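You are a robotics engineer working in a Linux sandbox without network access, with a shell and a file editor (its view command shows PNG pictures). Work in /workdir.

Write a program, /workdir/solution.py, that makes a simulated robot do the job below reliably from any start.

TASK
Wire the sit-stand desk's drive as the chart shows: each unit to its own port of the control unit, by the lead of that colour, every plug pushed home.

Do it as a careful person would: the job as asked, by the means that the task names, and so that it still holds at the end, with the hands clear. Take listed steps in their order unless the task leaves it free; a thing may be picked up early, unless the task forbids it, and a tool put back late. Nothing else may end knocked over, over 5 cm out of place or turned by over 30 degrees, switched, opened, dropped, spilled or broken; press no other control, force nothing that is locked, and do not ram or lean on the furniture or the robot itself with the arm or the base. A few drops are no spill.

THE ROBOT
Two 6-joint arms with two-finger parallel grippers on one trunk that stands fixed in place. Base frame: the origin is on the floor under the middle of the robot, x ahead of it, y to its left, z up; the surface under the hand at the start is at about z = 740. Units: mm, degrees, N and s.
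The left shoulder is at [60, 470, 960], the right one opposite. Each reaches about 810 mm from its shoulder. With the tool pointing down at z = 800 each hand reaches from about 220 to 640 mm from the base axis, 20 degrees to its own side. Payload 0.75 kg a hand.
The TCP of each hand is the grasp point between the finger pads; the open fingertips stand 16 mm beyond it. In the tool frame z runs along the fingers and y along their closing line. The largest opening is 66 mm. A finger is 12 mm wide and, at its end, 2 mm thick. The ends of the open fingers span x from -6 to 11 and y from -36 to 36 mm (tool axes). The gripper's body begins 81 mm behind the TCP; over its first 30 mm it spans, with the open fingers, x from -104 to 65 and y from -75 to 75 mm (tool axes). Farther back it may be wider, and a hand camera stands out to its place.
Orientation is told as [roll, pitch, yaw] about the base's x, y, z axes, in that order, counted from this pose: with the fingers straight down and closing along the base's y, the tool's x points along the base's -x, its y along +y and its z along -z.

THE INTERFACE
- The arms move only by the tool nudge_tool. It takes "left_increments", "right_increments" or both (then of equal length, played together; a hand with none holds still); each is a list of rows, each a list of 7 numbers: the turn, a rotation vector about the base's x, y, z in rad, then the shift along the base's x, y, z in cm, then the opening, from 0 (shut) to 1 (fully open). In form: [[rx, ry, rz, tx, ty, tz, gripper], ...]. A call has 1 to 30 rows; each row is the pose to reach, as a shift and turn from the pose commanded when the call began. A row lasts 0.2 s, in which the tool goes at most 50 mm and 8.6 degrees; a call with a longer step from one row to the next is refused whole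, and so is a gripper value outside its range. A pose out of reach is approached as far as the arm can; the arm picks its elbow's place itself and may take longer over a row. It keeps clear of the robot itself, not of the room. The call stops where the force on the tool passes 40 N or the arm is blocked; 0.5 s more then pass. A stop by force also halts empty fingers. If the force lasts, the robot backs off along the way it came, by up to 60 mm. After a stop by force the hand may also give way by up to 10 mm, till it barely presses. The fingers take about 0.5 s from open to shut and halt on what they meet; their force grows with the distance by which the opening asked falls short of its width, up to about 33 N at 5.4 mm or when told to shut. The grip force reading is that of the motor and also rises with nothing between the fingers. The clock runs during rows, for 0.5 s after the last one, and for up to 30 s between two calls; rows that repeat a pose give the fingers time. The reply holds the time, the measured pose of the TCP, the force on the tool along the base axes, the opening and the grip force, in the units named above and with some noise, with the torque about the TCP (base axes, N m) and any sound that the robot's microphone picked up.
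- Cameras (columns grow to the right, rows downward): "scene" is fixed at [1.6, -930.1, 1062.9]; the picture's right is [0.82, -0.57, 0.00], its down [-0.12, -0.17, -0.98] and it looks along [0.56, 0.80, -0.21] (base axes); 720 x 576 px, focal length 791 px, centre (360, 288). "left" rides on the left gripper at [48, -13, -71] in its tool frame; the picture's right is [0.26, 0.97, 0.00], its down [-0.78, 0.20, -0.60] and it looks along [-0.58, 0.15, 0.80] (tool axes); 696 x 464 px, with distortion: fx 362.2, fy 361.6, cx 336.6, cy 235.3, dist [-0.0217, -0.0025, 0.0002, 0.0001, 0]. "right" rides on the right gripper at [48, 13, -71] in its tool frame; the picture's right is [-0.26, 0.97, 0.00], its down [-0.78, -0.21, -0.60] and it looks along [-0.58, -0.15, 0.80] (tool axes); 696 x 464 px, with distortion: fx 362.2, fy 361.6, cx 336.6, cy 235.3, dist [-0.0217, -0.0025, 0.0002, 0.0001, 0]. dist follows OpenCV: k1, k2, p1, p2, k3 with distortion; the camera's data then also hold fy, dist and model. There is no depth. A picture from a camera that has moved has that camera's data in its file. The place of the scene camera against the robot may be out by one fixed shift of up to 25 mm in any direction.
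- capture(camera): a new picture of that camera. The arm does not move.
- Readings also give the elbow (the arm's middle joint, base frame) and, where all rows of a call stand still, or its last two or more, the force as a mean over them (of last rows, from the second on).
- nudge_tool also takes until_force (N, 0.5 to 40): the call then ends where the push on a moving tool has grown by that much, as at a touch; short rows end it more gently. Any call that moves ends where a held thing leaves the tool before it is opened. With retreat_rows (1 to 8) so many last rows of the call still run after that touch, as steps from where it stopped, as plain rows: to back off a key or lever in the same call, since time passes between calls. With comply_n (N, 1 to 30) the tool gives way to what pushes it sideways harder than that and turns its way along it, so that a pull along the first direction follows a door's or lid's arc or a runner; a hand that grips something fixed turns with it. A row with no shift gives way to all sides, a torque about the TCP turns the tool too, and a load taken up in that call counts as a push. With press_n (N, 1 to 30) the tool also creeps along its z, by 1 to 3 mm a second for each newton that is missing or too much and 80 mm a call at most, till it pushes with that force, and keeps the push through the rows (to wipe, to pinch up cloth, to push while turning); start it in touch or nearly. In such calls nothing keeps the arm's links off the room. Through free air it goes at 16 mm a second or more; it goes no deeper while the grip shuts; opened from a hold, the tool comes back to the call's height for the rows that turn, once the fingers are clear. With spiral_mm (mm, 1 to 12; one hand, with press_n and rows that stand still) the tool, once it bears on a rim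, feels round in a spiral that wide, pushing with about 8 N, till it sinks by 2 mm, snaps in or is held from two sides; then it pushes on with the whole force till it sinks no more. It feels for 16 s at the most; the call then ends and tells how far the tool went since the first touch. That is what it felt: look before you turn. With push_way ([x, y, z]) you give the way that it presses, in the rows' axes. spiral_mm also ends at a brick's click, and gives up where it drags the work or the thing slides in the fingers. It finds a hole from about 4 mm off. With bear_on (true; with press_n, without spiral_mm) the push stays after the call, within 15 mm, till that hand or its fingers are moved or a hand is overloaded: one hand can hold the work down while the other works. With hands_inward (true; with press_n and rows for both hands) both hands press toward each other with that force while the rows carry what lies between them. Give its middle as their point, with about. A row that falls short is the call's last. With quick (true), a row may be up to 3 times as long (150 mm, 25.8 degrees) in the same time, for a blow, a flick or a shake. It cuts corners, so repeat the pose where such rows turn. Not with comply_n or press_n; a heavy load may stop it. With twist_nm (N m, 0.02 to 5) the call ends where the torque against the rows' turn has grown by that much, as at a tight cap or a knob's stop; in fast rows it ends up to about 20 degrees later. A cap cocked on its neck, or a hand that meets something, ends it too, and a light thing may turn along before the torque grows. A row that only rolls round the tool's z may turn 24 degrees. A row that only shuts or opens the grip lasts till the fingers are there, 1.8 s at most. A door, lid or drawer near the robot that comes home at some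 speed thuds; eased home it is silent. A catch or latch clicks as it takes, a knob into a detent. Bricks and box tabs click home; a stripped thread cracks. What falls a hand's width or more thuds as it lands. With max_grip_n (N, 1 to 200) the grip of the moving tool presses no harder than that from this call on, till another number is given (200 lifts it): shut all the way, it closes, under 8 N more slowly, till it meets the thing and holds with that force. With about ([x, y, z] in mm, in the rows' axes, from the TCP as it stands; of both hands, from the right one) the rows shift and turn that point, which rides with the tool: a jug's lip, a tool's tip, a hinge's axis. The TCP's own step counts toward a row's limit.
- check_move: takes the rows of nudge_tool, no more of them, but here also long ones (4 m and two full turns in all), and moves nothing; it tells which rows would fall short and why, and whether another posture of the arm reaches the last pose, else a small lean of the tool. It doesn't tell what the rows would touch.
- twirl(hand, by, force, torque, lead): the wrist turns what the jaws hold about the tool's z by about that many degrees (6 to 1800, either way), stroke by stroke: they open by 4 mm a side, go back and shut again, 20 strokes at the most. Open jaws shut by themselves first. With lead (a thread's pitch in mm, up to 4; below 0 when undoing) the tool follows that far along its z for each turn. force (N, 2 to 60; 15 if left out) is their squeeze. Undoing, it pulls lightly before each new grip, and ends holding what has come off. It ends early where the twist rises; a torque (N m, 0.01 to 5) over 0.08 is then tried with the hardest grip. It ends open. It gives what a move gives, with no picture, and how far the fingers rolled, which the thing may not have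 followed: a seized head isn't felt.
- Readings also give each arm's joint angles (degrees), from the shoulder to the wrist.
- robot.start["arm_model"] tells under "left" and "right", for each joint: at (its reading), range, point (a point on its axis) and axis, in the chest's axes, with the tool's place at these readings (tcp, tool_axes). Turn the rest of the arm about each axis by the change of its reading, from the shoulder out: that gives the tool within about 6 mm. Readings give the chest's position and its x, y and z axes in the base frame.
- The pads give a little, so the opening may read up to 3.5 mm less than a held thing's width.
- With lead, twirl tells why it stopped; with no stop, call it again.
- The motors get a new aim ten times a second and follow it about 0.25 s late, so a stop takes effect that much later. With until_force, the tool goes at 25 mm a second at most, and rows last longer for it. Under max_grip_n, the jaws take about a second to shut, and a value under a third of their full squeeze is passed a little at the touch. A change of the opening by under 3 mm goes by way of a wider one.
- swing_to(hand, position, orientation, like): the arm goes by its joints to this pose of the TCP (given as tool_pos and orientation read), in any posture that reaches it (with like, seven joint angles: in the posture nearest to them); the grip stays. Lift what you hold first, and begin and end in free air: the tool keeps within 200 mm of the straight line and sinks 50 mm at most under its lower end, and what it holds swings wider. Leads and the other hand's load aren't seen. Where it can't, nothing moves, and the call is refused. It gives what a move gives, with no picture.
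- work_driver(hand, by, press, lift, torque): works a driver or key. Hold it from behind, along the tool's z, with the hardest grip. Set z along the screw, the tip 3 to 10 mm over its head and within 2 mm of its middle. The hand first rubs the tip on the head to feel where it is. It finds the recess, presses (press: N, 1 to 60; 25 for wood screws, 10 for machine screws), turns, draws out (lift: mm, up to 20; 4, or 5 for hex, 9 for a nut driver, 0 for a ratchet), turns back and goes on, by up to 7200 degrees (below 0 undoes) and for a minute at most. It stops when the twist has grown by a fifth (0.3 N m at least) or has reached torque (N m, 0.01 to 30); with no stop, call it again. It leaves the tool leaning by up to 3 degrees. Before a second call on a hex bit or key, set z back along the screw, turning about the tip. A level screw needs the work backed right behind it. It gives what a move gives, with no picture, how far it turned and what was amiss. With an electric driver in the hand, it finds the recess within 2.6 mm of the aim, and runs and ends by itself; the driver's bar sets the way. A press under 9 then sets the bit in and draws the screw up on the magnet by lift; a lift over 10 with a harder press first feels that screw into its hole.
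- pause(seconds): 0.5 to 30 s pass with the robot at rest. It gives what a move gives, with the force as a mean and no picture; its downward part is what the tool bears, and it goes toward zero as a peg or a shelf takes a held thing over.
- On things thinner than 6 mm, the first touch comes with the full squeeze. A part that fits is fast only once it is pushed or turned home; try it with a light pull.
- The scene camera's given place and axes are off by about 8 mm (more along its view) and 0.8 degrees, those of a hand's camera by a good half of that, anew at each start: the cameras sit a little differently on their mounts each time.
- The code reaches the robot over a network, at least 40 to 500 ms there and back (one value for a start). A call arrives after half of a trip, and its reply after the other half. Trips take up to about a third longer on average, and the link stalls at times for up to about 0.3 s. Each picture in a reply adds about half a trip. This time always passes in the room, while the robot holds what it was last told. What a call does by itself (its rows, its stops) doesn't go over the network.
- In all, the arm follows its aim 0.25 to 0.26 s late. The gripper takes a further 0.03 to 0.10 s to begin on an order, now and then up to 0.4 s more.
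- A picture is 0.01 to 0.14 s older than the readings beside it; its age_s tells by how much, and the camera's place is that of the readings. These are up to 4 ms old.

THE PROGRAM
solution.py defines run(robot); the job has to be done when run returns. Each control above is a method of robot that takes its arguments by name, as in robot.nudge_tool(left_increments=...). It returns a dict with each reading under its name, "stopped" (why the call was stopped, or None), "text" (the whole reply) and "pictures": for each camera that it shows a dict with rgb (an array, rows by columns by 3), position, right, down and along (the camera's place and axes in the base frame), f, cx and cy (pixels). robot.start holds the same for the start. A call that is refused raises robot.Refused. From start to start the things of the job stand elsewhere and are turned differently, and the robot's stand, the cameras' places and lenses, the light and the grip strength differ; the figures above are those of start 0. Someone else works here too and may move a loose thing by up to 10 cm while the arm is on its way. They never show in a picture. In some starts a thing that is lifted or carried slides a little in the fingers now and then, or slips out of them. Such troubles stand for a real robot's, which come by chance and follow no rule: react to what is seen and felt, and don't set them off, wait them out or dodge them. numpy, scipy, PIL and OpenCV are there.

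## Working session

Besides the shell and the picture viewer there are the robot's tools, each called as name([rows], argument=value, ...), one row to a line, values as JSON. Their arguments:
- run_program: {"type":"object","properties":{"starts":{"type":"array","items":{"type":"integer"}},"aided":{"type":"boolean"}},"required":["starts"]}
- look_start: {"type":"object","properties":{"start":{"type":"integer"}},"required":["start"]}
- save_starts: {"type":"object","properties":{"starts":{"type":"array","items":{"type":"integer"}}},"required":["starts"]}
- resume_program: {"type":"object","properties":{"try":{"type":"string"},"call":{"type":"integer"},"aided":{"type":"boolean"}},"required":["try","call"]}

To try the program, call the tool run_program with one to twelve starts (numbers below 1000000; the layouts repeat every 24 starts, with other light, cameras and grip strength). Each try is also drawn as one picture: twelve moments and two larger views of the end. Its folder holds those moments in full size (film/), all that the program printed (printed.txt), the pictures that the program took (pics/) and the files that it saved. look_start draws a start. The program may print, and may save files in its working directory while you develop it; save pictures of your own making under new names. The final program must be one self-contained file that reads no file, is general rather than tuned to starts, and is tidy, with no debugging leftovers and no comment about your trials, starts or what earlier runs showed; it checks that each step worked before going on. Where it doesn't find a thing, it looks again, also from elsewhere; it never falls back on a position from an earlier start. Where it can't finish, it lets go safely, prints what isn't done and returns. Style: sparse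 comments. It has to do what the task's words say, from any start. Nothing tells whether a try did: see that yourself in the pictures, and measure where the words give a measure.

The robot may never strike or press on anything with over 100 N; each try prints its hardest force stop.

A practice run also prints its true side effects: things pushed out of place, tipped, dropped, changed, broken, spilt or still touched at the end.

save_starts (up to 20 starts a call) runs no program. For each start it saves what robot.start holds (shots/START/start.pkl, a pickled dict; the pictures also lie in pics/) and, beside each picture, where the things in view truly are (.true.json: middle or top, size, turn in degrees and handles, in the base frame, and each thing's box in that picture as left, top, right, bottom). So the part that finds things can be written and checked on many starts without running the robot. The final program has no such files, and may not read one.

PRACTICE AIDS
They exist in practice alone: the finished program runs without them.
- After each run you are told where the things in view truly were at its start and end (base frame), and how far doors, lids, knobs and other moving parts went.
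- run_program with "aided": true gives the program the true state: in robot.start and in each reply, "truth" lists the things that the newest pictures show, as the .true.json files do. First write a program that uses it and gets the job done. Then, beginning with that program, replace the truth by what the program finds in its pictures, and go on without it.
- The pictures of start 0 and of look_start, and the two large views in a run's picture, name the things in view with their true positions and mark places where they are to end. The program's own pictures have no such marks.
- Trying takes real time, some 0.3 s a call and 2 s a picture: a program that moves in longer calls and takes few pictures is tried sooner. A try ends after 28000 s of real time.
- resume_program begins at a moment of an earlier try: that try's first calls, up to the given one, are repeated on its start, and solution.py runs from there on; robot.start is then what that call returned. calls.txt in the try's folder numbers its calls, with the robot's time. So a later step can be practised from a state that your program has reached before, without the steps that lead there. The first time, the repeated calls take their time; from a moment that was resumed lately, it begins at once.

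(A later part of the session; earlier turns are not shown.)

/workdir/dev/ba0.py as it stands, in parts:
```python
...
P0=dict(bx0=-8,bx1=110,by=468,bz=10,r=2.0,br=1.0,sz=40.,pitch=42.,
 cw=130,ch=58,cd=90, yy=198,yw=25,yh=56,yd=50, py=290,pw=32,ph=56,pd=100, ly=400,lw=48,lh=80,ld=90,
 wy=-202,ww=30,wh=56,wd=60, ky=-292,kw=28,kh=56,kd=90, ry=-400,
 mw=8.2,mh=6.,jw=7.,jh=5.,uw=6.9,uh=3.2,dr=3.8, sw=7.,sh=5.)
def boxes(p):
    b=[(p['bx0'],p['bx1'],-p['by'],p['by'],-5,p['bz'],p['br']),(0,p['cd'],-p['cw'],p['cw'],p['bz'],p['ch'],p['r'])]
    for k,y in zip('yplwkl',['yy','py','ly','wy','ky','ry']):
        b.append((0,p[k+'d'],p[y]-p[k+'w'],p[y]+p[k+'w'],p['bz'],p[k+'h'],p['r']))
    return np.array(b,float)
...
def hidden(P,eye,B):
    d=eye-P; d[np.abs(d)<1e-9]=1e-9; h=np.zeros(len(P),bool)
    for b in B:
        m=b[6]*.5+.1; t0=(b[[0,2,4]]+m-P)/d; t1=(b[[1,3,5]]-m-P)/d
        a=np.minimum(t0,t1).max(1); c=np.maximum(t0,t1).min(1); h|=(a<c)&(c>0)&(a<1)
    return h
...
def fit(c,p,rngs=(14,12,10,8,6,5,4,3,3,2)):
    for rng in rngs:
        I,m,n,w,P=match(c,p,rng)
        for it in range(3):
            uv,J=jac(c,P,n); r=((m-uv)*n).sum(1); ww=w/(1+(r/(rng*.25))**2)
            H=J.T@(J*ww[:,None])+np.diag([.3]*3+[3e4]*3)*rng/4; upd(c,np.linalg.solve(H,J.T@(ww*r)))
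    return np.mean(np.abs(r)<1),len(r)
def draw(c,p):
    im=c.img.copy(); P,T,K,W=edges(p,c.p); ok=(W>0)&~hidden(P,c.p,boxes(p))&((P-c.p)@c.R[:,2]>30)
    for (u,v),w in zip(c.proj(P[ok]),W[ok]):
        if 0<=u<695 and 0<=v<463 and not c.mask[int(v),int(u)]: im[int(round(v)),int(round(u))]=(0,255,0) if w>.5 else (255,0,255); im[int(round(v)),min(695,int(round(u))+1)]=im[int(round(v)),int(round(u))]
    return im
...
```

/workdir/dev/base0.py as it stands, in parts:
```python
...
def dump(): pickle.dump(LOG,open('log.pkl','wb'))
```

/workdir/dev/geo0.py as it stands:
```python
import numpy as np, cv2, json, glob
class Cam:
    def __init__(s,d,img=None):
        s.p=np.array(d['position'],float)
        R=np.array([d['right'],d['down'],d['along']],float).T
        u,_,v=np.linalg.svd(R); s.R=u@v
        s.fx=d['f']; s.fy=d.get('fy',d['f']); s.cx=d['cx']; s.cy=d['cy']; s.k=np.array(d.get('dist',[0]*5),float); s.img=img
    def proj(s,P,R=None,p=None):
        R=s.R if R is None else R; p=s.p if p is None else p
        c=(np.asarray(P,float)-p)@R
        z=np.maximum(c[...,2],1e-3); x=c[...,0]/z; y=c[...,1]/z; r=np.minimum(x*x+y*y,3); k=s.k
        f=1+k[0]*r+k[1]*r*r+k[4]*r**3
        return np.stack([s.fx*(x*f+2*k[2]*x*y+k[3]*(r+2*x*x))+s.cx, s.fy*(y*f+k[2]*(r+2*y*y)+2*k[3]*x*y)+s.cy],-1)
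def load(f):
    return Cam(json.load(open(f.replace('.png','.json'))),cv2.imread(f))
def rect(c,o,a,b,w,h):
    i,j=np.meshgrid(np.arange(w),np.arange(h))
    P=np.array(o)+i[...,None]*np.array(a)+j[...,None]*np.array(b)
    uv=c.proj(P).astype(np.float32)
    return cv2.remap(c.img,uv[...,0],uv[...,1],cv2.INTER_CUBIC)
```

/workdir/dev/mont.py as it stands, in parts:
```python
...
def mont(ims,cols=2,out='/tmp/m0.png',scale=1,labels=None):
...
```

View /tmp/m0.png

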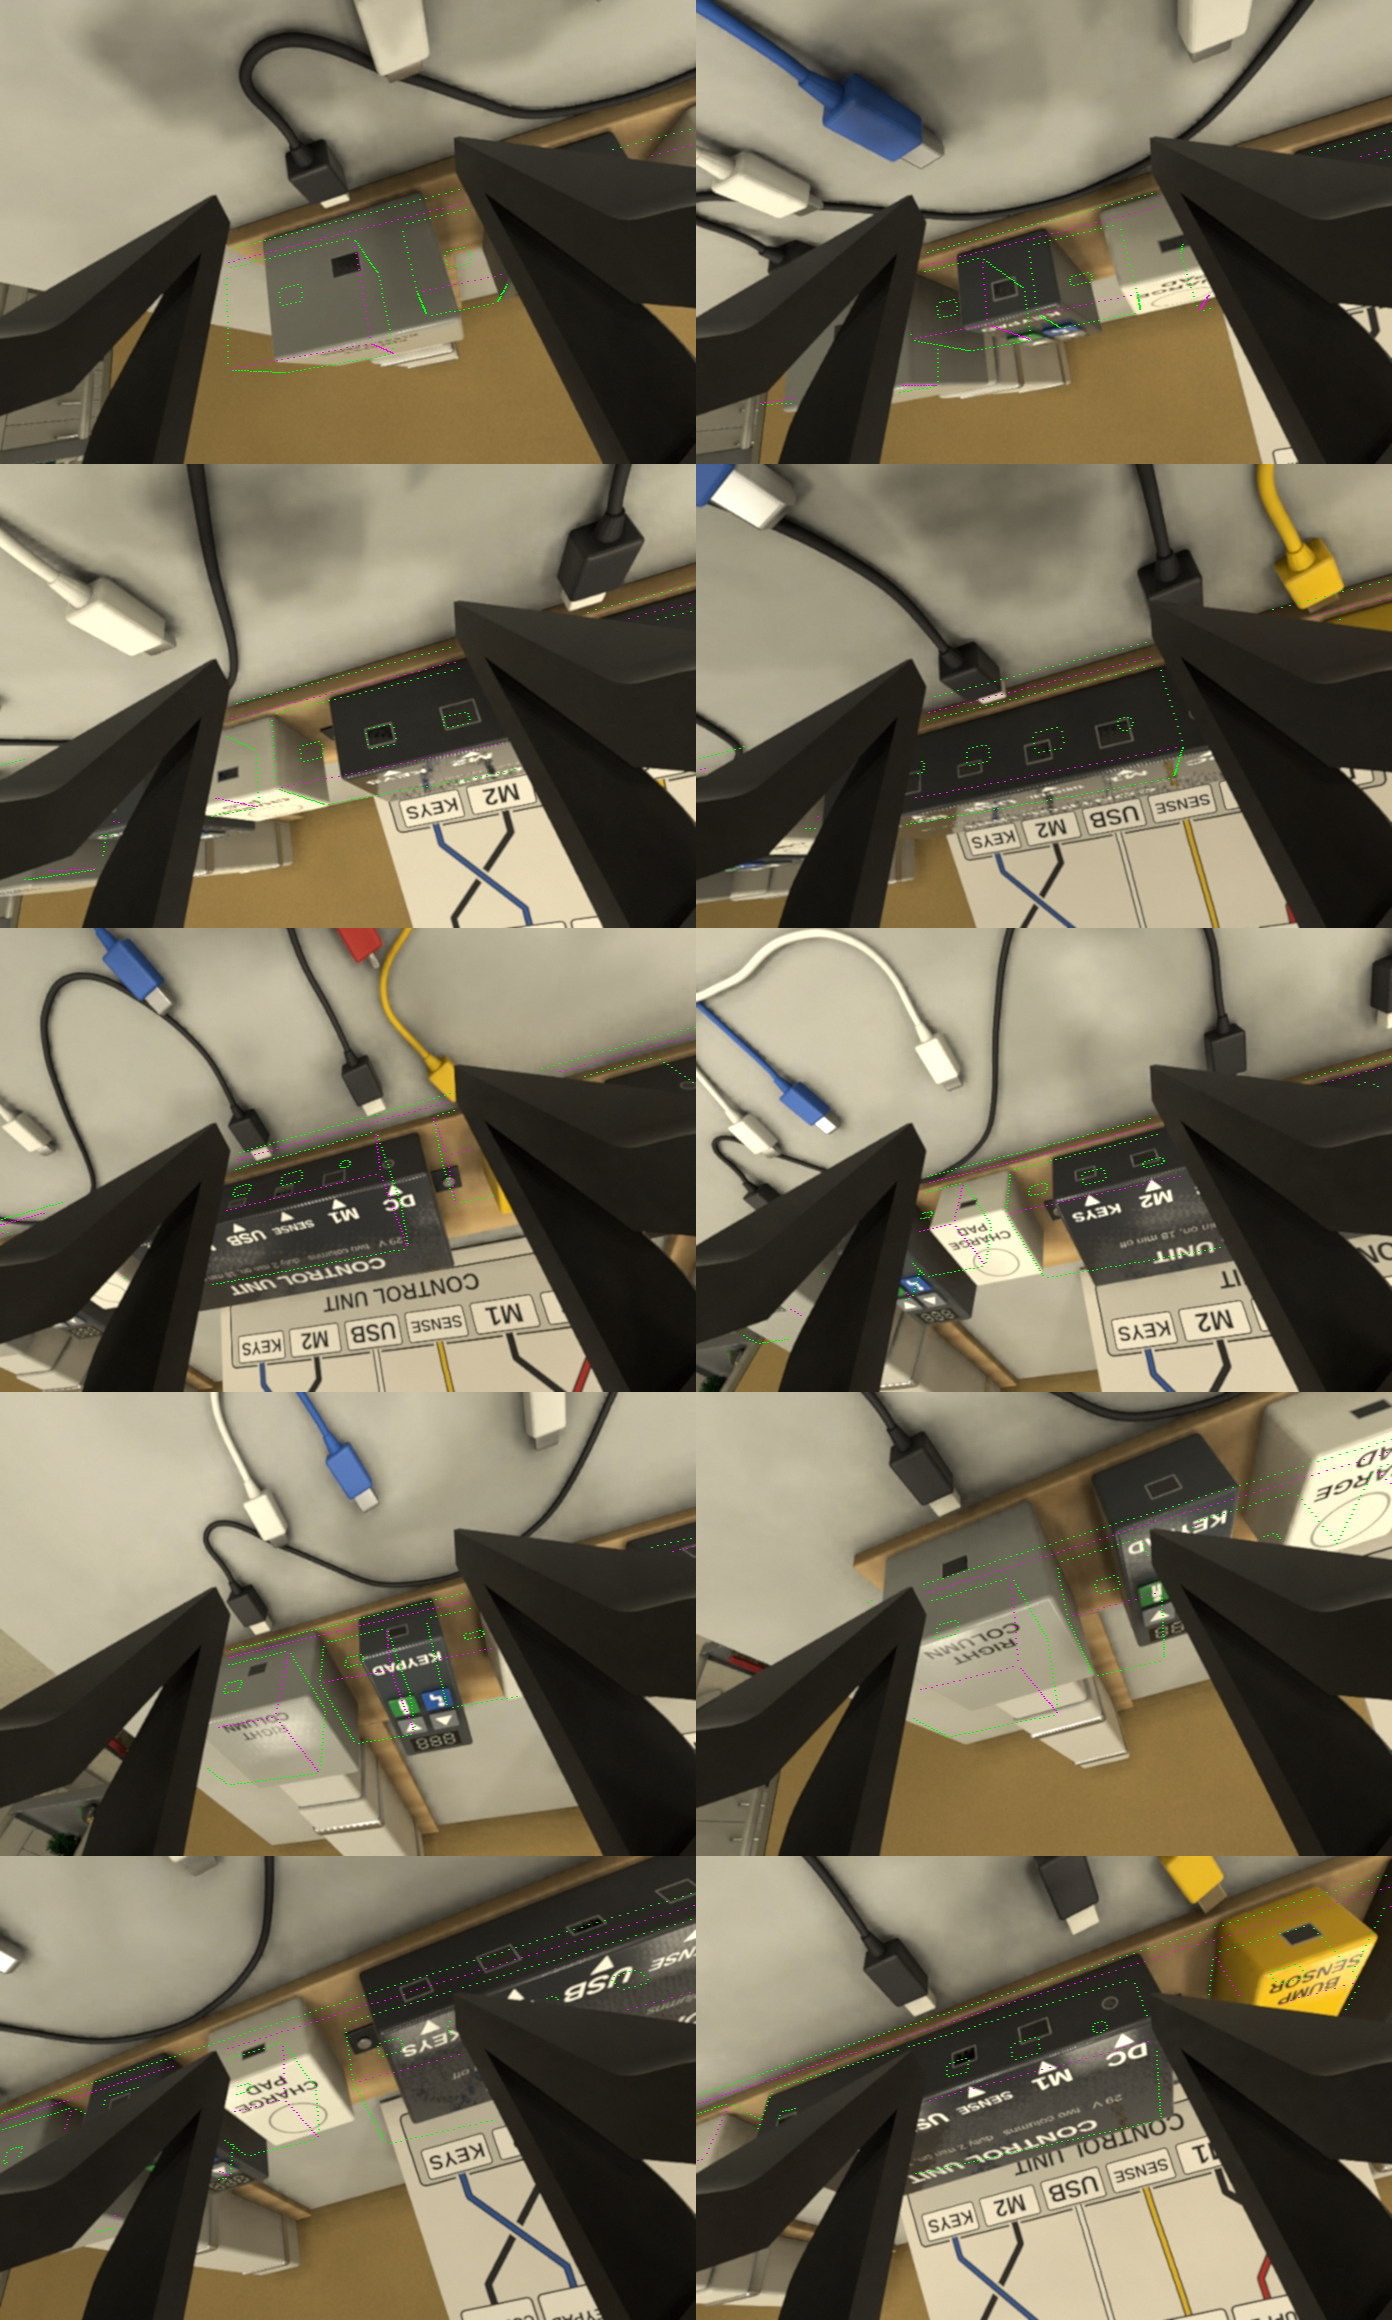

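```bash
cd /workdir; cat > dev/ba1.py <<'EOF'
import sys; sys.path.insert(0,'dev')
from ba0 import *
def surf(p):
    B=boxes(p); P=[];N=[];C=[]
    wood=(.55,.40,.22)
    cols=[wood,(.17,.17,.17),(.85,.62,.08),(.15,.15,.15),(.62,.62,.62),(1.15,1.15,1.15),(.2,.21,.22),(.62,.62,.62)]
    def face(o,a,b,n,c,st=7):
        la,lb=np.linalg.norm(a),np.linalg.norm(b); na,nb=max(1,round(la/st)),max(1,round(lb/st))
        i,j=np.meshgrid((np.arange(na)+.5)/na,(np.arange(nb)+.5)/nb)
        q=np.array(o)+i.reshape(-1,1)*np.array(a)+j.reshape(-1,1)*np.array(b)
        P.append(q);N.append(np.tile(n,(len(q),1)));C.append(np.tile(c,(len(q),1)))
    for b,c in zip(B,cols):
        x0,x1,y0,y1,z0,z1,_=b; z0=max(z0,0); c=np.array(c)
        face([x0,y0,z0],[0,y1-y0,0],[0,0,z1-z0],[-1,0,0],c*.8)
        face([x0,y0,z1],[min(x1-x0,50),0,0],[0,y1-y0,0],[0,0,1],c*1.15)
        for y,s in ((y0,-1),(y1,1)): face([x0,y,z0],[min(x1-x0,50),0,0],[0,0,z1-z0],[0,s,0],c*.8,10)
    face([-36,-490,0],[28,0,0],[0,980,0],[0,0,1],(.9,.9,.9))
    return np.vstack(P),np.vstack(N),np.vstack(C)
def feat(x):
    x=np.sqrt(x+.01); m=x.mean(-1)
    return np.stack([m,(x[...,0]-x[...,2])*1.5,(x[...,0]-x[...,1])*1.5],-1)
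def coarse(c,p,sp=(20,40,12),sr=2.5,seed=0):
    rs=np.random.RandomState(seed)
    rgb=c.img[...,::-1].astype(np.float32); top=rgb[:110].reshape(-1,3); w=np.median(top,0)
    F=feat(rgb/w).astype(np.float32)
    P,N,C=surf(p); C=feat(C); uv=c.proj(P)
    ok=(((c.p-P)*N).sum(1)>0)&~hidden(P+N*.1,c.p,boxes(p)-[0,0,0,0,0,0,2])&(np.linalg.norm(P-c.p,axis=1)<330)&((P-c.p)@c.R[:,2]>30)&(np.abs(uv-[348,232])<[450,330]).all(1)
    P,C=P[ok],C[ok]; k=rs.permutation(len(P))[:700];P,C=P[k],C[k]
    o=c.p+c.R[:,2]*170; X=np.zeros((1,6)); sd=np.r_[sp,[np.radians(sr)]*3]
    for it,(bl,n,sc) in enumerate([(6,2500,1),(5,1500,.4),(4,1000,.25),(3,800,.15),(2,600,.1),(1.5,500,.06),(1.5,400,.04)]):
        G=cv2.GaussianBlur(F,(0,0),bl)
        X=np.vstack([X,X[rs.randint(len(X),size=n)]+rs.randn(n,6)*sd*sc*np.r_[[1 if it==0 else .5]*3,1,1,1]])
        Q=Rot.from_rotvec(X[:,3:]).as_matrix(); pp=o+X[:,:3]+Q@(c.p-o); RR=Q@c.R
        cc=(P[None]-pp[:,None])@RR; z=np.maximum(cc[...,2],1); x=cc[...,0]/z;y=cc[...,1]/z; f=1-.024*np.minimum(x*x+y*y,3)
        u=(x*f*c.fx+c.cx+.5).astype(int); v=(y*f*c.fy+c.cy+.5).astype(int); ins=(u>=0)&(u<696)&(v>=0)&(v<464); u=u.clip(0,695);v=v.clip(0,463)
        ins&=~c.mask[v,u]; d=((G[v,u]-C)**2).sum(-1); s=((1/(1+d/.02)-.45)*ins).sum(1)/(ins.sum(1)+100)-.004*((X/sd)**2).sum(1)
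        k=np.argsort(-s)[:max(3,30>>it)]; X=X[k]
    c.p=pp[k[0]];c.R=RR[k[0]]; return s[k[0]],X[0]
if __name__=='__main__':
    cams=pickle.load(open('/tmp/cams.pkl','rb'))
    for c in cams:
        s,x=coarse(c,P0); print(c.name,round(s,2),x[:3].round(0),np.degrees(x[3:]).round(1),fit(c,P0,(8,6,5,4,3,3,2)))
    pickle.dump(cams,open('/tmp/cams1.pkl','wb'))
    mont([draw(c,P0) for c in cams[17:][::2]],2)
EOF
time python3 dev/ba1.py
```

```text
runs/004_start0/pics/004_left.png 0.22 [-10.   4.   2.] [-0.1 -4.1 -0.2] (np.float64(0.8869047619047619), 168)
runs/004_start0/pics/006_left.png 0.27 [-10.  -0.   3.] [ 1.  -4.1  0.6] (np.float64(0.7164179104477612), 201)
runs/004_start0/pics/008_left.png 0.21 [-11.  -5.   8.] [-1.9 -2.6 -0.5] (np.float64(0.65625), 224)
runs/004_start0/pics/011_left.png 0.18 [-5.  6. 15.] [-1.  -1.8  3. ] (np.float64(0.65625), 160)
runs/004_start0/pics/013_left.png 0.09 [-25. -12.  16.] [ 1.9 -3.4  2. ] (np.float64(0.7380952380952381), 210)
runs/004_start0/pics/015_left.png 0.07 [-16.   5.  15.] [-1.8 -2.3 -1.2] (np.float64(0.6510638297872341), 235)
runs/004_start0/pics/018_left.png 0.08 [ 8. -1. -2.] [-0.  -0.4 -0.5] (np.float64(0.696969696969697), 330)
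runs/004_start0/pics/020_left.png 0.12 [3. 6. 4.] [-0.7  0.4 -1.4] (np.float64(0.7266666666666667), 300)
runs/004_start0/pics/022_left.png 0.22 [6. 3. 3.] [0.5 0.5 1.4] (np.float64(0.6630434782608695), 276)
runs/004_start0/pics/025_left.png 0.23 [16. 14. -4.] [ 1.4 -1.4 -2.4] (np.float64(0.6847826086956522), 92)
runs/004_start0/pics/027_left.png 0.25 [-10.   8.   6.] [ 0.5 -1.5 -0.1] (np.float64(0.8421052631578947), 171)
runs/004_start0/pics/029_left.png 0.15 [-13.   3.   2.] [ 0.1 -1.9 -0.2] (np.float64(0.8053691275167785), 149)
runs/003_start0/pics/004_left.png 0.21 [-4. 10.  7.] [ 1.2 -0.2 -1.1] (np.float64(0.654320987654321), 162)
runs/003_start0/pics/006_left.png 0.12 [-4.  6. 16.] [4.5 1.5 0.1] (np.float64(0.5980392156862745), 204)
runs/003_start0/pics/008_left.png 0.14 [2. 1. 2.] [ 1.8 -0.2  0.7] (np.float64(0.6945945945945946), 370)
runs/003_start0/pics/011_left.png 0.06 [-7. -6. 15.] [0.6 0.9 0. ] (np.float64(0.6086956521739131), 391)
runs/003_start0/pics/013_left.png 0.05 [-2.  5.  8.] [ 0.3  0.7 -0.1] (np.float64(0.6243386243386243), 378)
runs/004_start0/pics/050_right.png 0.2 [ 29. -43.   9.] [ 0.8  0.6 -2.5] (np.float64(0.6190476190476191), 147)
runs/004_start0/pics/052_right.png 0.17 [ 13. -45.  16.] [ 2.2 -3.  -1.1] (np.float64(0.656441717791411), 163)
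runs/004_start0/pics/054_right.png 0.1 [  9. -36.   9.] [ 0.4 -2.1 -1.4] (np.float64(0.6077348066298343), 181)
runs/004_start0/pics/057_right.png 0.18 [ 12. -44.   5.] [ 0.3 -1.  -1.9] (np.float64(0.6394230769230769), 208)
runs/004_start0/pics/059_right.png 0.13 [-11. -29.  11.] [ 3.3 -2.2 -0.2] (np.float64(0.7171052631578947), 152)
runs/004_start0/pics/061_right.png 0.16 [-19.  52.   9.] [ 2.4 -3.7 -0.3] (np.float64(0.8897058823529411), 136)
runs/004_start0/pics/064_right.png 0.12 [-28. -19.  11.] [ 1.4 -2.2  0.6] (np.float64(0.7967032967032966), 182)
runs/004_start0/pics/066_right.png 0.18 [-20. -27.   5.] [ 1.8 -2.2 -0.1] (np.float64(0.7110091743119266), 218)
runs/004_start0/pics/068_right.png 0.08 [ 17. -27.  -4.] [-1.7 -2.2  2.5] (np.float64(0.7114093959731543), 149)
runs/004_start0/pics/071_right.png 0.07 [26. 73.  6.] [-0.1 -2.2  0.5] (np.float64(0.611764705882353), 85)
runs/004_start0/pics/073_right.png 0.13 [  2. -38.   4.] [ 0.5  0.7 -1.3] (np.float64(0.6792452830188679), 265)
runs/004_start0/pics/075_right.png 0.16 [ 15. -40.  -1.] [-0.9 -0.5 -1.2] (np.float64(0.6655405405405406), 296)
runs/004_start0/pics/078_right.png 0.16 [ 24. -37.  -4.] [ 0.  -0.  -1.6] (np.float64(0.6685878962536023), 347)
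runs/004_start0/pics/080_right.png 0.16 [ 29. -36.  -2.] [ 0.8  1.2 -2.6] (np.float64(0.6956521739130435), 299)
runs/003_start0/pics/020_right.png -0.0 [ 44. -40.  18.] [-0.   0.4 -2.3] (np.float64(0.6341463414634146), 246)
runs/003_start0/pics/022_right.png 0.02 [ 33. -29.  14.] [ 1.2 -0.1 -3.2] (np.float64(0.6438746438746439), 351)
runs/003_start0/pics/024_right.png 0.03 [ 28. -21.   5.] [ 1.1  0.3 -3.3] (np.float64(0.7052896725440806), 397)
runs/003_start0/pics/027_right.png -0.03 [10. -4. 16.] [ 1.8  1.5 -3.5] (np.float64(0.5921450151057401), 331)
runs/003_start0/pics/029_right.png -0.08 [ 3. 18.  7.] [ 0.2  0.8 -3.6] (np.float64(0.7822085889570553), 326)
real	0m39.518s
user	0m36.141s
sys	0m3.563s
```

View /tmp/m0.png

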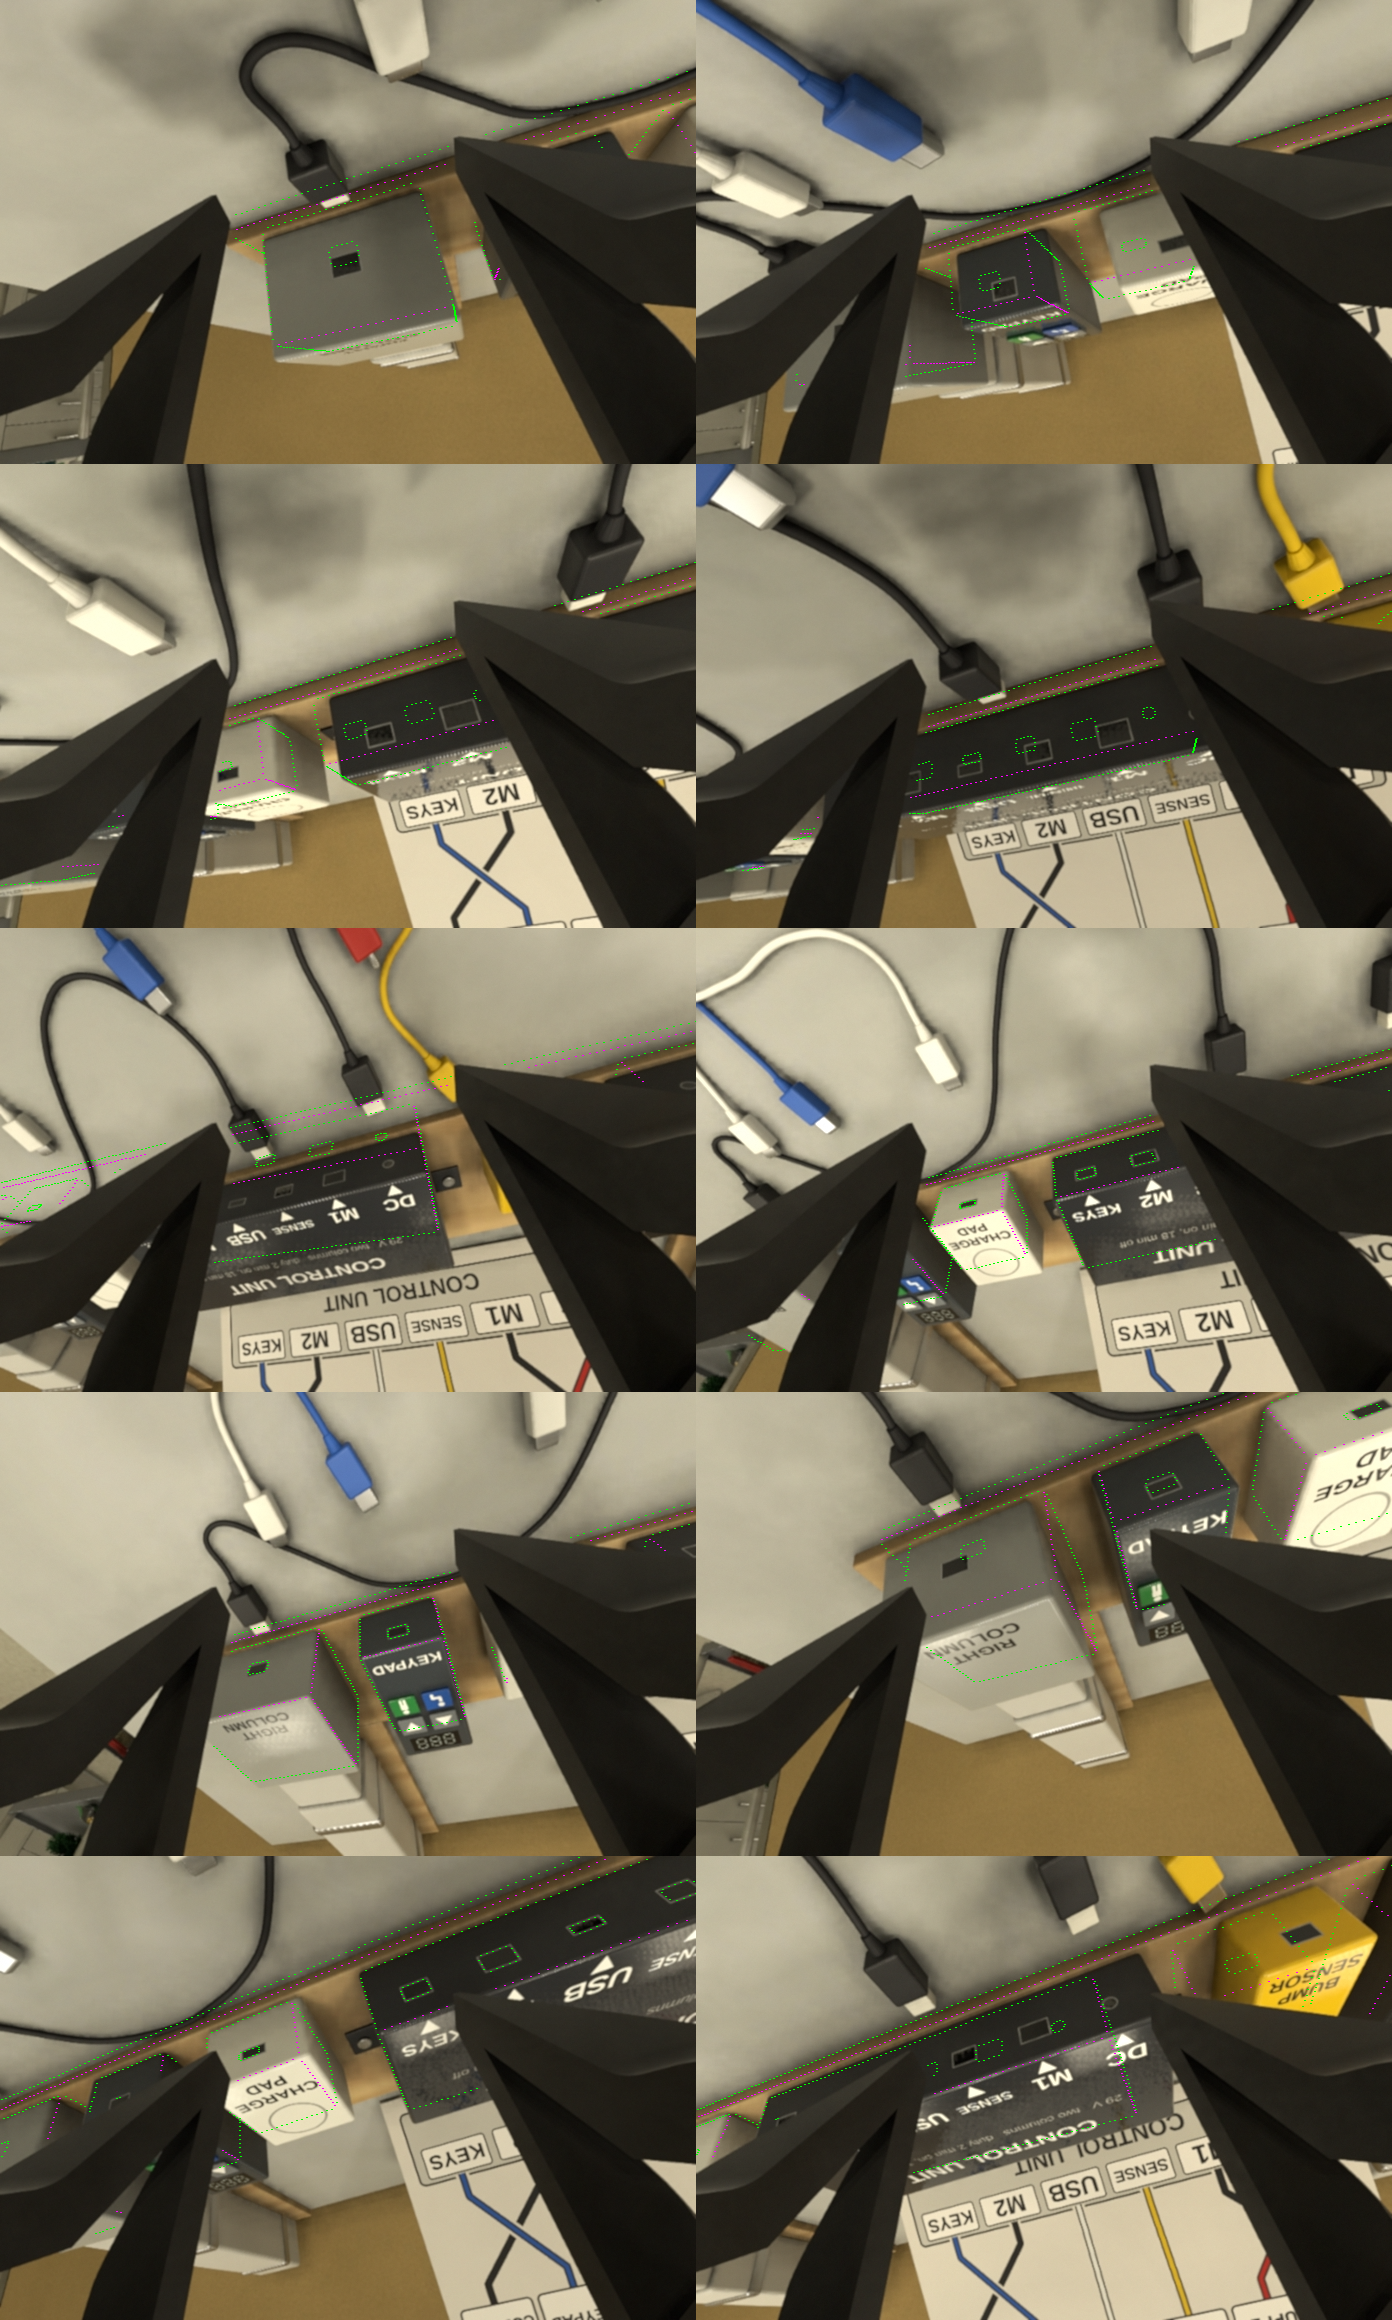

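```bash
cd /workdir; cat > dev/kin0.py <<'EOF'
import numpy as np,pickle
from scipy.spatial.transform import Rotation as Rot
R0=np.diag([-1.,1,-1])
def rot(rpy): return Rot.from_euler('xyz',rpy,degrees=True).as_matrix()@R0
class Kin:
    def __init__(s,st,side):
        m=st['arm_model'][side]; k=[0,1,3,4,5,6]
        s.at=np.array(m['at'])[k]; s.pt=np.array(m['point'])[k]+[0,0,960]; s.ax=np.array(m['axis'])[k]; s.ax/=np.linalg.norm(s.ax,axis=1)[:,None]
        s.tcp=np.array(m['tcp'])+[0,0,960]; u,_,v=np.linalg.svd(np.array(m['tool_axes']).T); s.R=u@v; s.rng=np.array(m['range'])[k]
    def fk(s,q,jac=False):
        Q=Rot.from_rotvec(s.ax*np.radians(q-s.at)[:,None]).as_matrix(); R=np.eye(3);t=np.zeros(3);A=[];O=[]
        for i in range(6):
            A.append(R@s.ax[i]);O.append(R@s.pt[i]+t)
            t=t+R@(s.pt[i]-Q[i]@s.pt[i]); R=R@Q[i]
        p=R@s.tcp+t
        if not jac: return p,R@s.R
        A=np.array(A);O=np.array(O); return p,R@s.R,np.vstack([np.cross(A,p-O).T*np.pi/180,A.T]),O
    def ik(s,p,R,q):
        q=np.array(q,float)
        for _ in range(20):
            a,B,J,_=s.fk(q,True); e=np.r_[p-a,np.degrees(Rot.from_matrix(R@B.T).as_rotvec())]
            if np.abs(e).max()<1e-4: break
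            q+=np.clip(np.linalg.solve(J.T@J+1e-4*np.eye(6),J.T@e),-20,20)
        return q
def joints(r,side): return np.array(r[side+'_joint angles'])[[0,1,3,4,5,6]]
if __name__=='__main__':
    st=pickle.load(open('shots/0/start.pkl','rb')); L=pickle.load(open('runs/004_start0/log.pkl','rb'))
    np.set_printoptions(suppress=True,precision=2,linewidth=200)
    for side,r,c in L:
        if side=='scene': continue
        K=Kin(st,side); q=joints(r,side); p,R=K.fk(q); Rr=rot(r[side+'_orientation']); pc=c['pictures'][side]
        print(side,q,p-r[side+'_tool_pos'],np.degrees(Rot.from_matrix(R@Rr.T).as_rotvec()),Rr.T@(np.array(pc['position'])-r[side+'_tool_pos']), (Rr.T@pc['along']).round(3)*100,(Rr.T@pc['right']).round(3)*100)
    for side in ('left','right'):
        K=Kin(st,side);p,R,J,O=K.fk(np.array([0,0,90,0,90,0.]),True); print(p,R,J[3:].T,O,sep='\n')
    for i in range(0,24,4):
        st=pickle.load(open(f'shots/{i}/start.pkl','rb'))
        for side in ('left','right'):
            pc=st['pictures'][side];Rr=rot(st[side+'_orientation']); print(i,side,Rr.T@(np.array(pc['position'])-st[side+'_tool_pos']), (Rr.T@pc['along']).round(3)*100,(Rr.T@pc['right']).round(3)*100,pc['f'],pc['fy'],pc['cx'],pc['cy'],pc['dist'])
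EOF
python3 dev/kin0.py | awk 'NR%3==1 || NR>31'
```

```text
left [ 31.4  20.1 123.2 -57.   17.2  83.2] [-0.1   0.23 -0.27] [0.04 0.04 0.01] [ 48.03 -13.32 -71.25] [-57.6  15.4  80.3] [25.7 96.6 -0. ]
left [ 51.1  36.3  93.3 -39.6  36.8  79.9] [-0.01 -0.04 -0.1 ] [-0.01 -0.03  0.02] [ 48.31 -13.37 -71.22] [-57.6  15.3  80.3] [25.7 96.6 -0. ]
left [52.8 64.2 15.1 -5.5 96.4 51.7] [-0.1  -0.18  0.49] [-0.05  0.03  0.06] [ 48.47 -13.6  -71.54] [-57.5  15.3  80.4] [25.7 96.6  0. ]
left [ 25.4  14.9 103.7  -2.7  55.9  26.6] [-0.01 -0.23 -0.02] [-0.03  0.01 -0.05] [ 48.1  -13.37 -71.15] [-57.7  15.3  80.3] [25.7 96.6  0. ]
left [ 36.8  32.1 107.2  -6.4  35.1  43.8] [ 0.06 -0.11 -0.1 ] [-0.04  0.06  0.02] [ 48.14 -13.41 -71.24] [-57.6  15.3  80.3] [25.7 96.7 -0. ]
left [ 36.8  29.1 107.2  -6.3  38.9  43.4] [0.48 0.1  0.23] [-0.01  0.02  0.1 ] [ 48.2  -13.65 -71.42] [-57.6  15.4  80.3] [25.8 96.6 -0. ]
right [  2.8  15.6 134.9  79.6  -0.7 -76.9] [-0.35 -0.07 -0.14] [-0.02  0.04 -0.07] [ 47.2   13.83 -72.19] [-57.6 -15.3  80.3] [-25.6  96.7   0. ]
right [ 37.9  24.2 117.3 127.7 -22.4 -96. ] [ 0.34 -0.08 -0.4 ] [ 0.04  0.06 -0.07] [ 46.92  13.69 -71.68] [-57.6 -15.2  80.3] [-25.6  96.7  -0. ]
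right [  56.6   47.5   72.2  146.1  -48.1 -103.6] [0.01 0.83 0.6 ] [ 0.11 -0.07  0.12] [ 47.16  13.57 -72.05] [-57.7 -15.1  80.3] [-25.5  96.7  -0.1]
right [  31.9   19.6   94.7  175.4  -63.8 -146.2] [0.12 0.07 0.1 ] [-0.08  0.01 -0.  ] [ 47.78  13.56 -72.75] [-57.6 -15.3  80.3] [-25.6  96.7   0.1]
right [   1.9    8.5  110.6  175.5  -56.9 -175.3] [0.31 0.34 0.13] [-0.01  0.03  0.02] [ 47.49  13.4  -72.55] [-57.6 -15.2  80.3] [-25.5  96.7   0. ]
[ 419.65  470.04 1060.18]
[[-1. -0.  0.]
 [-0.  1.  0.]
 [-0.  0. -1.]]
[[ 0.  0. -1.]
 [ 0.  1.  0.]
 [ 0.  1. -0.]
 [-1.  0.  0.]
 [ 0.  1.  0.]
 [ 0. -0.  1.]]
[[  60.    470.    912.  ]
 [  60.    470.    960.  ]
 [ 119.57  470.05 1259.99]
 [ 319.58  469.99 1259.94]
 [ 419.55  469.98 1259.91]
 [ 419.6   470.02 1155.19]]
[ 419.63 -469.95 1060.29]
[[-1.  0.  0.]
 [ 0.  1.  0.]
 [-0.  0. -1.]]
[[ 0.  0.  1.]
 [-0.  1.  0.]
 [-0.  1.  0.]
 [ 1.  0. -0.]
 [-0.  1. -0.]
 [-0.  0. -1.]]
[[  60.   -470.    911.9 ]
 [  60.   -470.    960.  ]
 [ 119.59 -469.99 1260.03]
 [ 319.56 -469.99 1260.02]
 [ 419.61 -469.97 1260.02]
 [ 419.52 -470.   1155.2 ]]
0 left [ 48.07 -13.25 -71.3 ] [-57.6  15.3  80.3] [25.6 96.7 -0. ] 362.2 361.6 336.6 235.3 [-0.02 -0.    0.    0.    0.  ]
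0 right [ 48.14  13.64 -72.24] [-57.7 -15.2  80.3] [-25.5  96.7  -0.1] 362.2 361.6 336.6 235.3 [-0.02 -0.    0.    0.    0.  ]
4 left [ 48.5  -12.82 -70.94] [-57.7  15.2  80.2] [25.5 96.7 -0. ] 362.2 361.6 336.6 235.3 [-0.02 -0.    0.    0.    0.  ]
4 right [ 47.36  12.98 -72.73] [-57.7 -15.3  80.2] [-25.6  96.7   0. ] 362.2 361.6 336.6 235.3 [-0.02 -0.    0.    0.    0.  ]
8 left [ 47.78 -11.75 -71.18] [-57.6  15.2  80.3] [25.6 96.7  0.1] 362.2 361.6 336.6 235.3 [-0.02 -0.    0.    0.    0.  ]
8 right [ 48.82  11.81 -72.42] [-57.7 -15.3  80.2] [-25.7  96.6  -0.1] 362.2 361.6 336.6 235.3 [-0.02 -0.    0.    0.    0.  ]
12 left [ 48.7  -12.32 -71.13] [-57.7  15.3  80.2] [25.5 96.7 -0. ] 362.2 361.6 336.6 235.3 [-0.02 -0.    0.    0.    0.  ]
12 right [ 47.34  12.53 -72.45] [-57.7 -15.3  80.2] [-25.7  96.6  -0. ] 362.2 361.6 336.6 235.3 [-0.02 -0.    0.    0.    0.  ]
16 left [ 47.67 -13.05 -71.  ] [-57.6  15.3  80.3] [25.5 96.7 -0.2] 362.2 361.6 336.6 235.3 [-0.02 -0.    0.    0.    0.  ]
16 right [ 48.81  13.39 -72.16] [-57.5 -15.1  80.4] [-25.6  96.7  -0.1] 362.2 361.6 336.6 235.3 [-0.02 -0.    0.    0.    0.  ]
20 left [ 48.15 -12.26 -70.76] [-57.8  15.3  80.1] [25.6 96.7 -0. ] 362.2 361.6 336.6 235.3 [-0.02 -0.    0.    0.    0.  ]
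20 right [ 47.94  11.73 -72.22] [-57.7 -15.2  80.2] [-25.5  96.7  -0.1] 362.2 361.6 336.6 235.3 [-0.02 -0.    0.    0.    0.  ]
```

```bash
cd /workdir; cat > dev/ba2.py <<'EOF'
import sys; sys.path.insert(0,'dev')
from ba0 import *; from kin0 import *
from scipy.optimize import least_squares
np.set_printoptions(suppress=True,precision=2,linewidth=200)
st=pickle.load(open('shots/0/start.pkl','rb')); L=pickle.load(open('runs/004_start0/log.pkl','rb'))
cams=[c for c in pickle.load(open('/tmp/cams.pkl','rb')) if '004_start0' in c.name]
for c in cams:
    side,r,_=min([l for l in L if l[0]==c.side],key=lambda l:np.linalg.norm(np.array(l[2]['pictures'][c.side]['position'])-c.p0))
    c.K=Kin(st,side); c.q=c.K.ik(np.array(r[side+'_tool_pos']),rot(r[side+'_orientation']),joints(r,side)); p,R=c.K.fk(c.q); c.mp=R.T@(c.p0-p); c.mR=R.T@c.R0; c.r=r
    c.id=int(c.name[-13:-10]) if side=='right' else int(c.name[-12:-9])
Y=dict(rc=-400,kp=-292,pad=-202,K=-105,M2=-63,U=-21,S=21,M1=63,DC=105,bump=198,ps=290,lc=400)
obs={50:dict(rc=(346,264)),52:dict(rc=(237,304),kp=(432,251)),54:dict(kp=(308,288),pad=(478,244)),57:dict(pad=(344,279)),59:dict(pad=(228,310),K=(380,270),M2=(460,250)),61:dict(K=(256,308),M2=(322,292),U=(396,272),S=(479,253)),64:dict(U=(273,304),S=(342,288),M1=(419,270)),66:dict(S=(225,321),M1=(289,306),DC=(360,290)),68:dict(DC=(388,235),M1=(334,249),S=(284,263)),73:dict(K=(389,244),M2=(447,230),pad=(272,275)),78:dict(kp=(398,239),rc=(258,276))}
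def pose(c,x):
    p,R=c.K.fk(c.q+x[:6]); p=p+R@(c.mp+x[6:9]); R=R@Rot.from_rotvec(np.radians(x[9:12])).as_matrix()@c.mR
    Q=Rot.from_euler('z',-x[15],degrees=True).as_matrix(); return Q@(p-[536,-167,740]-x[12:15]),Q@R
sd=np.r_[[3]*6,[3]*3,[.5]*3,30,30,3,3]
def res(x):
    o=[]
    for c in cams:
        if c.side=='right' and c.id in obs:
            p,R=pose(c,x)
            for k,uv in obs[c.id].items(): o+=list((c.proj([0,Y[k],40],R,p)-uv)/2)
    return np.r_[o,x/sd]
s=least_squares(res,np.zeros(16)); print(s.x,s.fun[:-16]*2)
for c in cams:
    if c.side=='right': c.p,c.R=pose(c,s.x)
    print(c.id,fit(c,P0,(12,10,8,6,5,4,3,3,2)))
pickle.dump(cams,open('/tmp/cams2.pkl','wb'))
mont([draw(c,P0) for c in cams],4,scale=.7)
EOF
python3 dev/ba2.py
```

```text
[-1.03 -0.14 -1.38  2.44 -1.29  3.75  3.12 -0.43  5.7   2.41  0.29  0.15 15.62  6.11  2.13  1.35] [  7.51  -3.91  10.34  -0.42  -2.32   4.69  -4.4    1.49 -10.33   2.28 -11.9    2.8   -8.49   2.63  -4.26   1.47  -1.05  -0.61  -2.6    1.71  -1.26   0.42   1.11   0.71   4.85  -2.8    1.49   0.33
   3.15  -1.66   6.23  -4.16   3.51  -0.71   5.73  -2.03   9.69  -4.6    5.59  -1.99   3.03  -0.62   0.87  -0.47  -4.98   1.79  -2.44  -0.87  -9.4    4.13  -5.83   1.05   2.3   -0.06]
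4 (np.float64(0.8539325842696629), 178)
6 (np.float64(0.8617886178861789), 246)
8 (np.float64(0.8492307692307692), 325)
11 (np.float64(0.6688311688311688), 308)
13 (np.float64(0.7522388059701492), 335)
15 (np.float64(0.7108433734939759), 332)
18 (np.float64(0.7418478260869565), 368)
20 (np.float64(0.6923076923076923), 299)
22 (np.float64(0.7569721115537849), 251)
25 (np.float64(0.7926829268292683), 164)
27 (np.float64(0.7629310344827587), 232)
29 (np.float64(0.8120805369127517), 149)
50 (np.float64(0.7862068965517242), 290)
52 (np.float64(0.628158844765343), 277)
54 (np.float64(0.8403361344537815), 238)
57 (np.float64(0.707936507936508), 315)
59 (np.float64(0.7), 260)
61 (np.float64(0.7331081081081081), 296)
64 (np.float64(0.8134328358208955), 268)
66 (np.float64(0.6952380952380952), 315)
68 (np.float64(0.6698412698412698), 315)
71 (np.float64(0.5447761194029851), 268)
73 (np.float64(0.6317567567567568), 296)
75 (np.float64(0.7867435158501441), 347)
78 (np.float64(0.7784810126582279), 316)
80 (np.float64(0.6680672268907563), 238)
```

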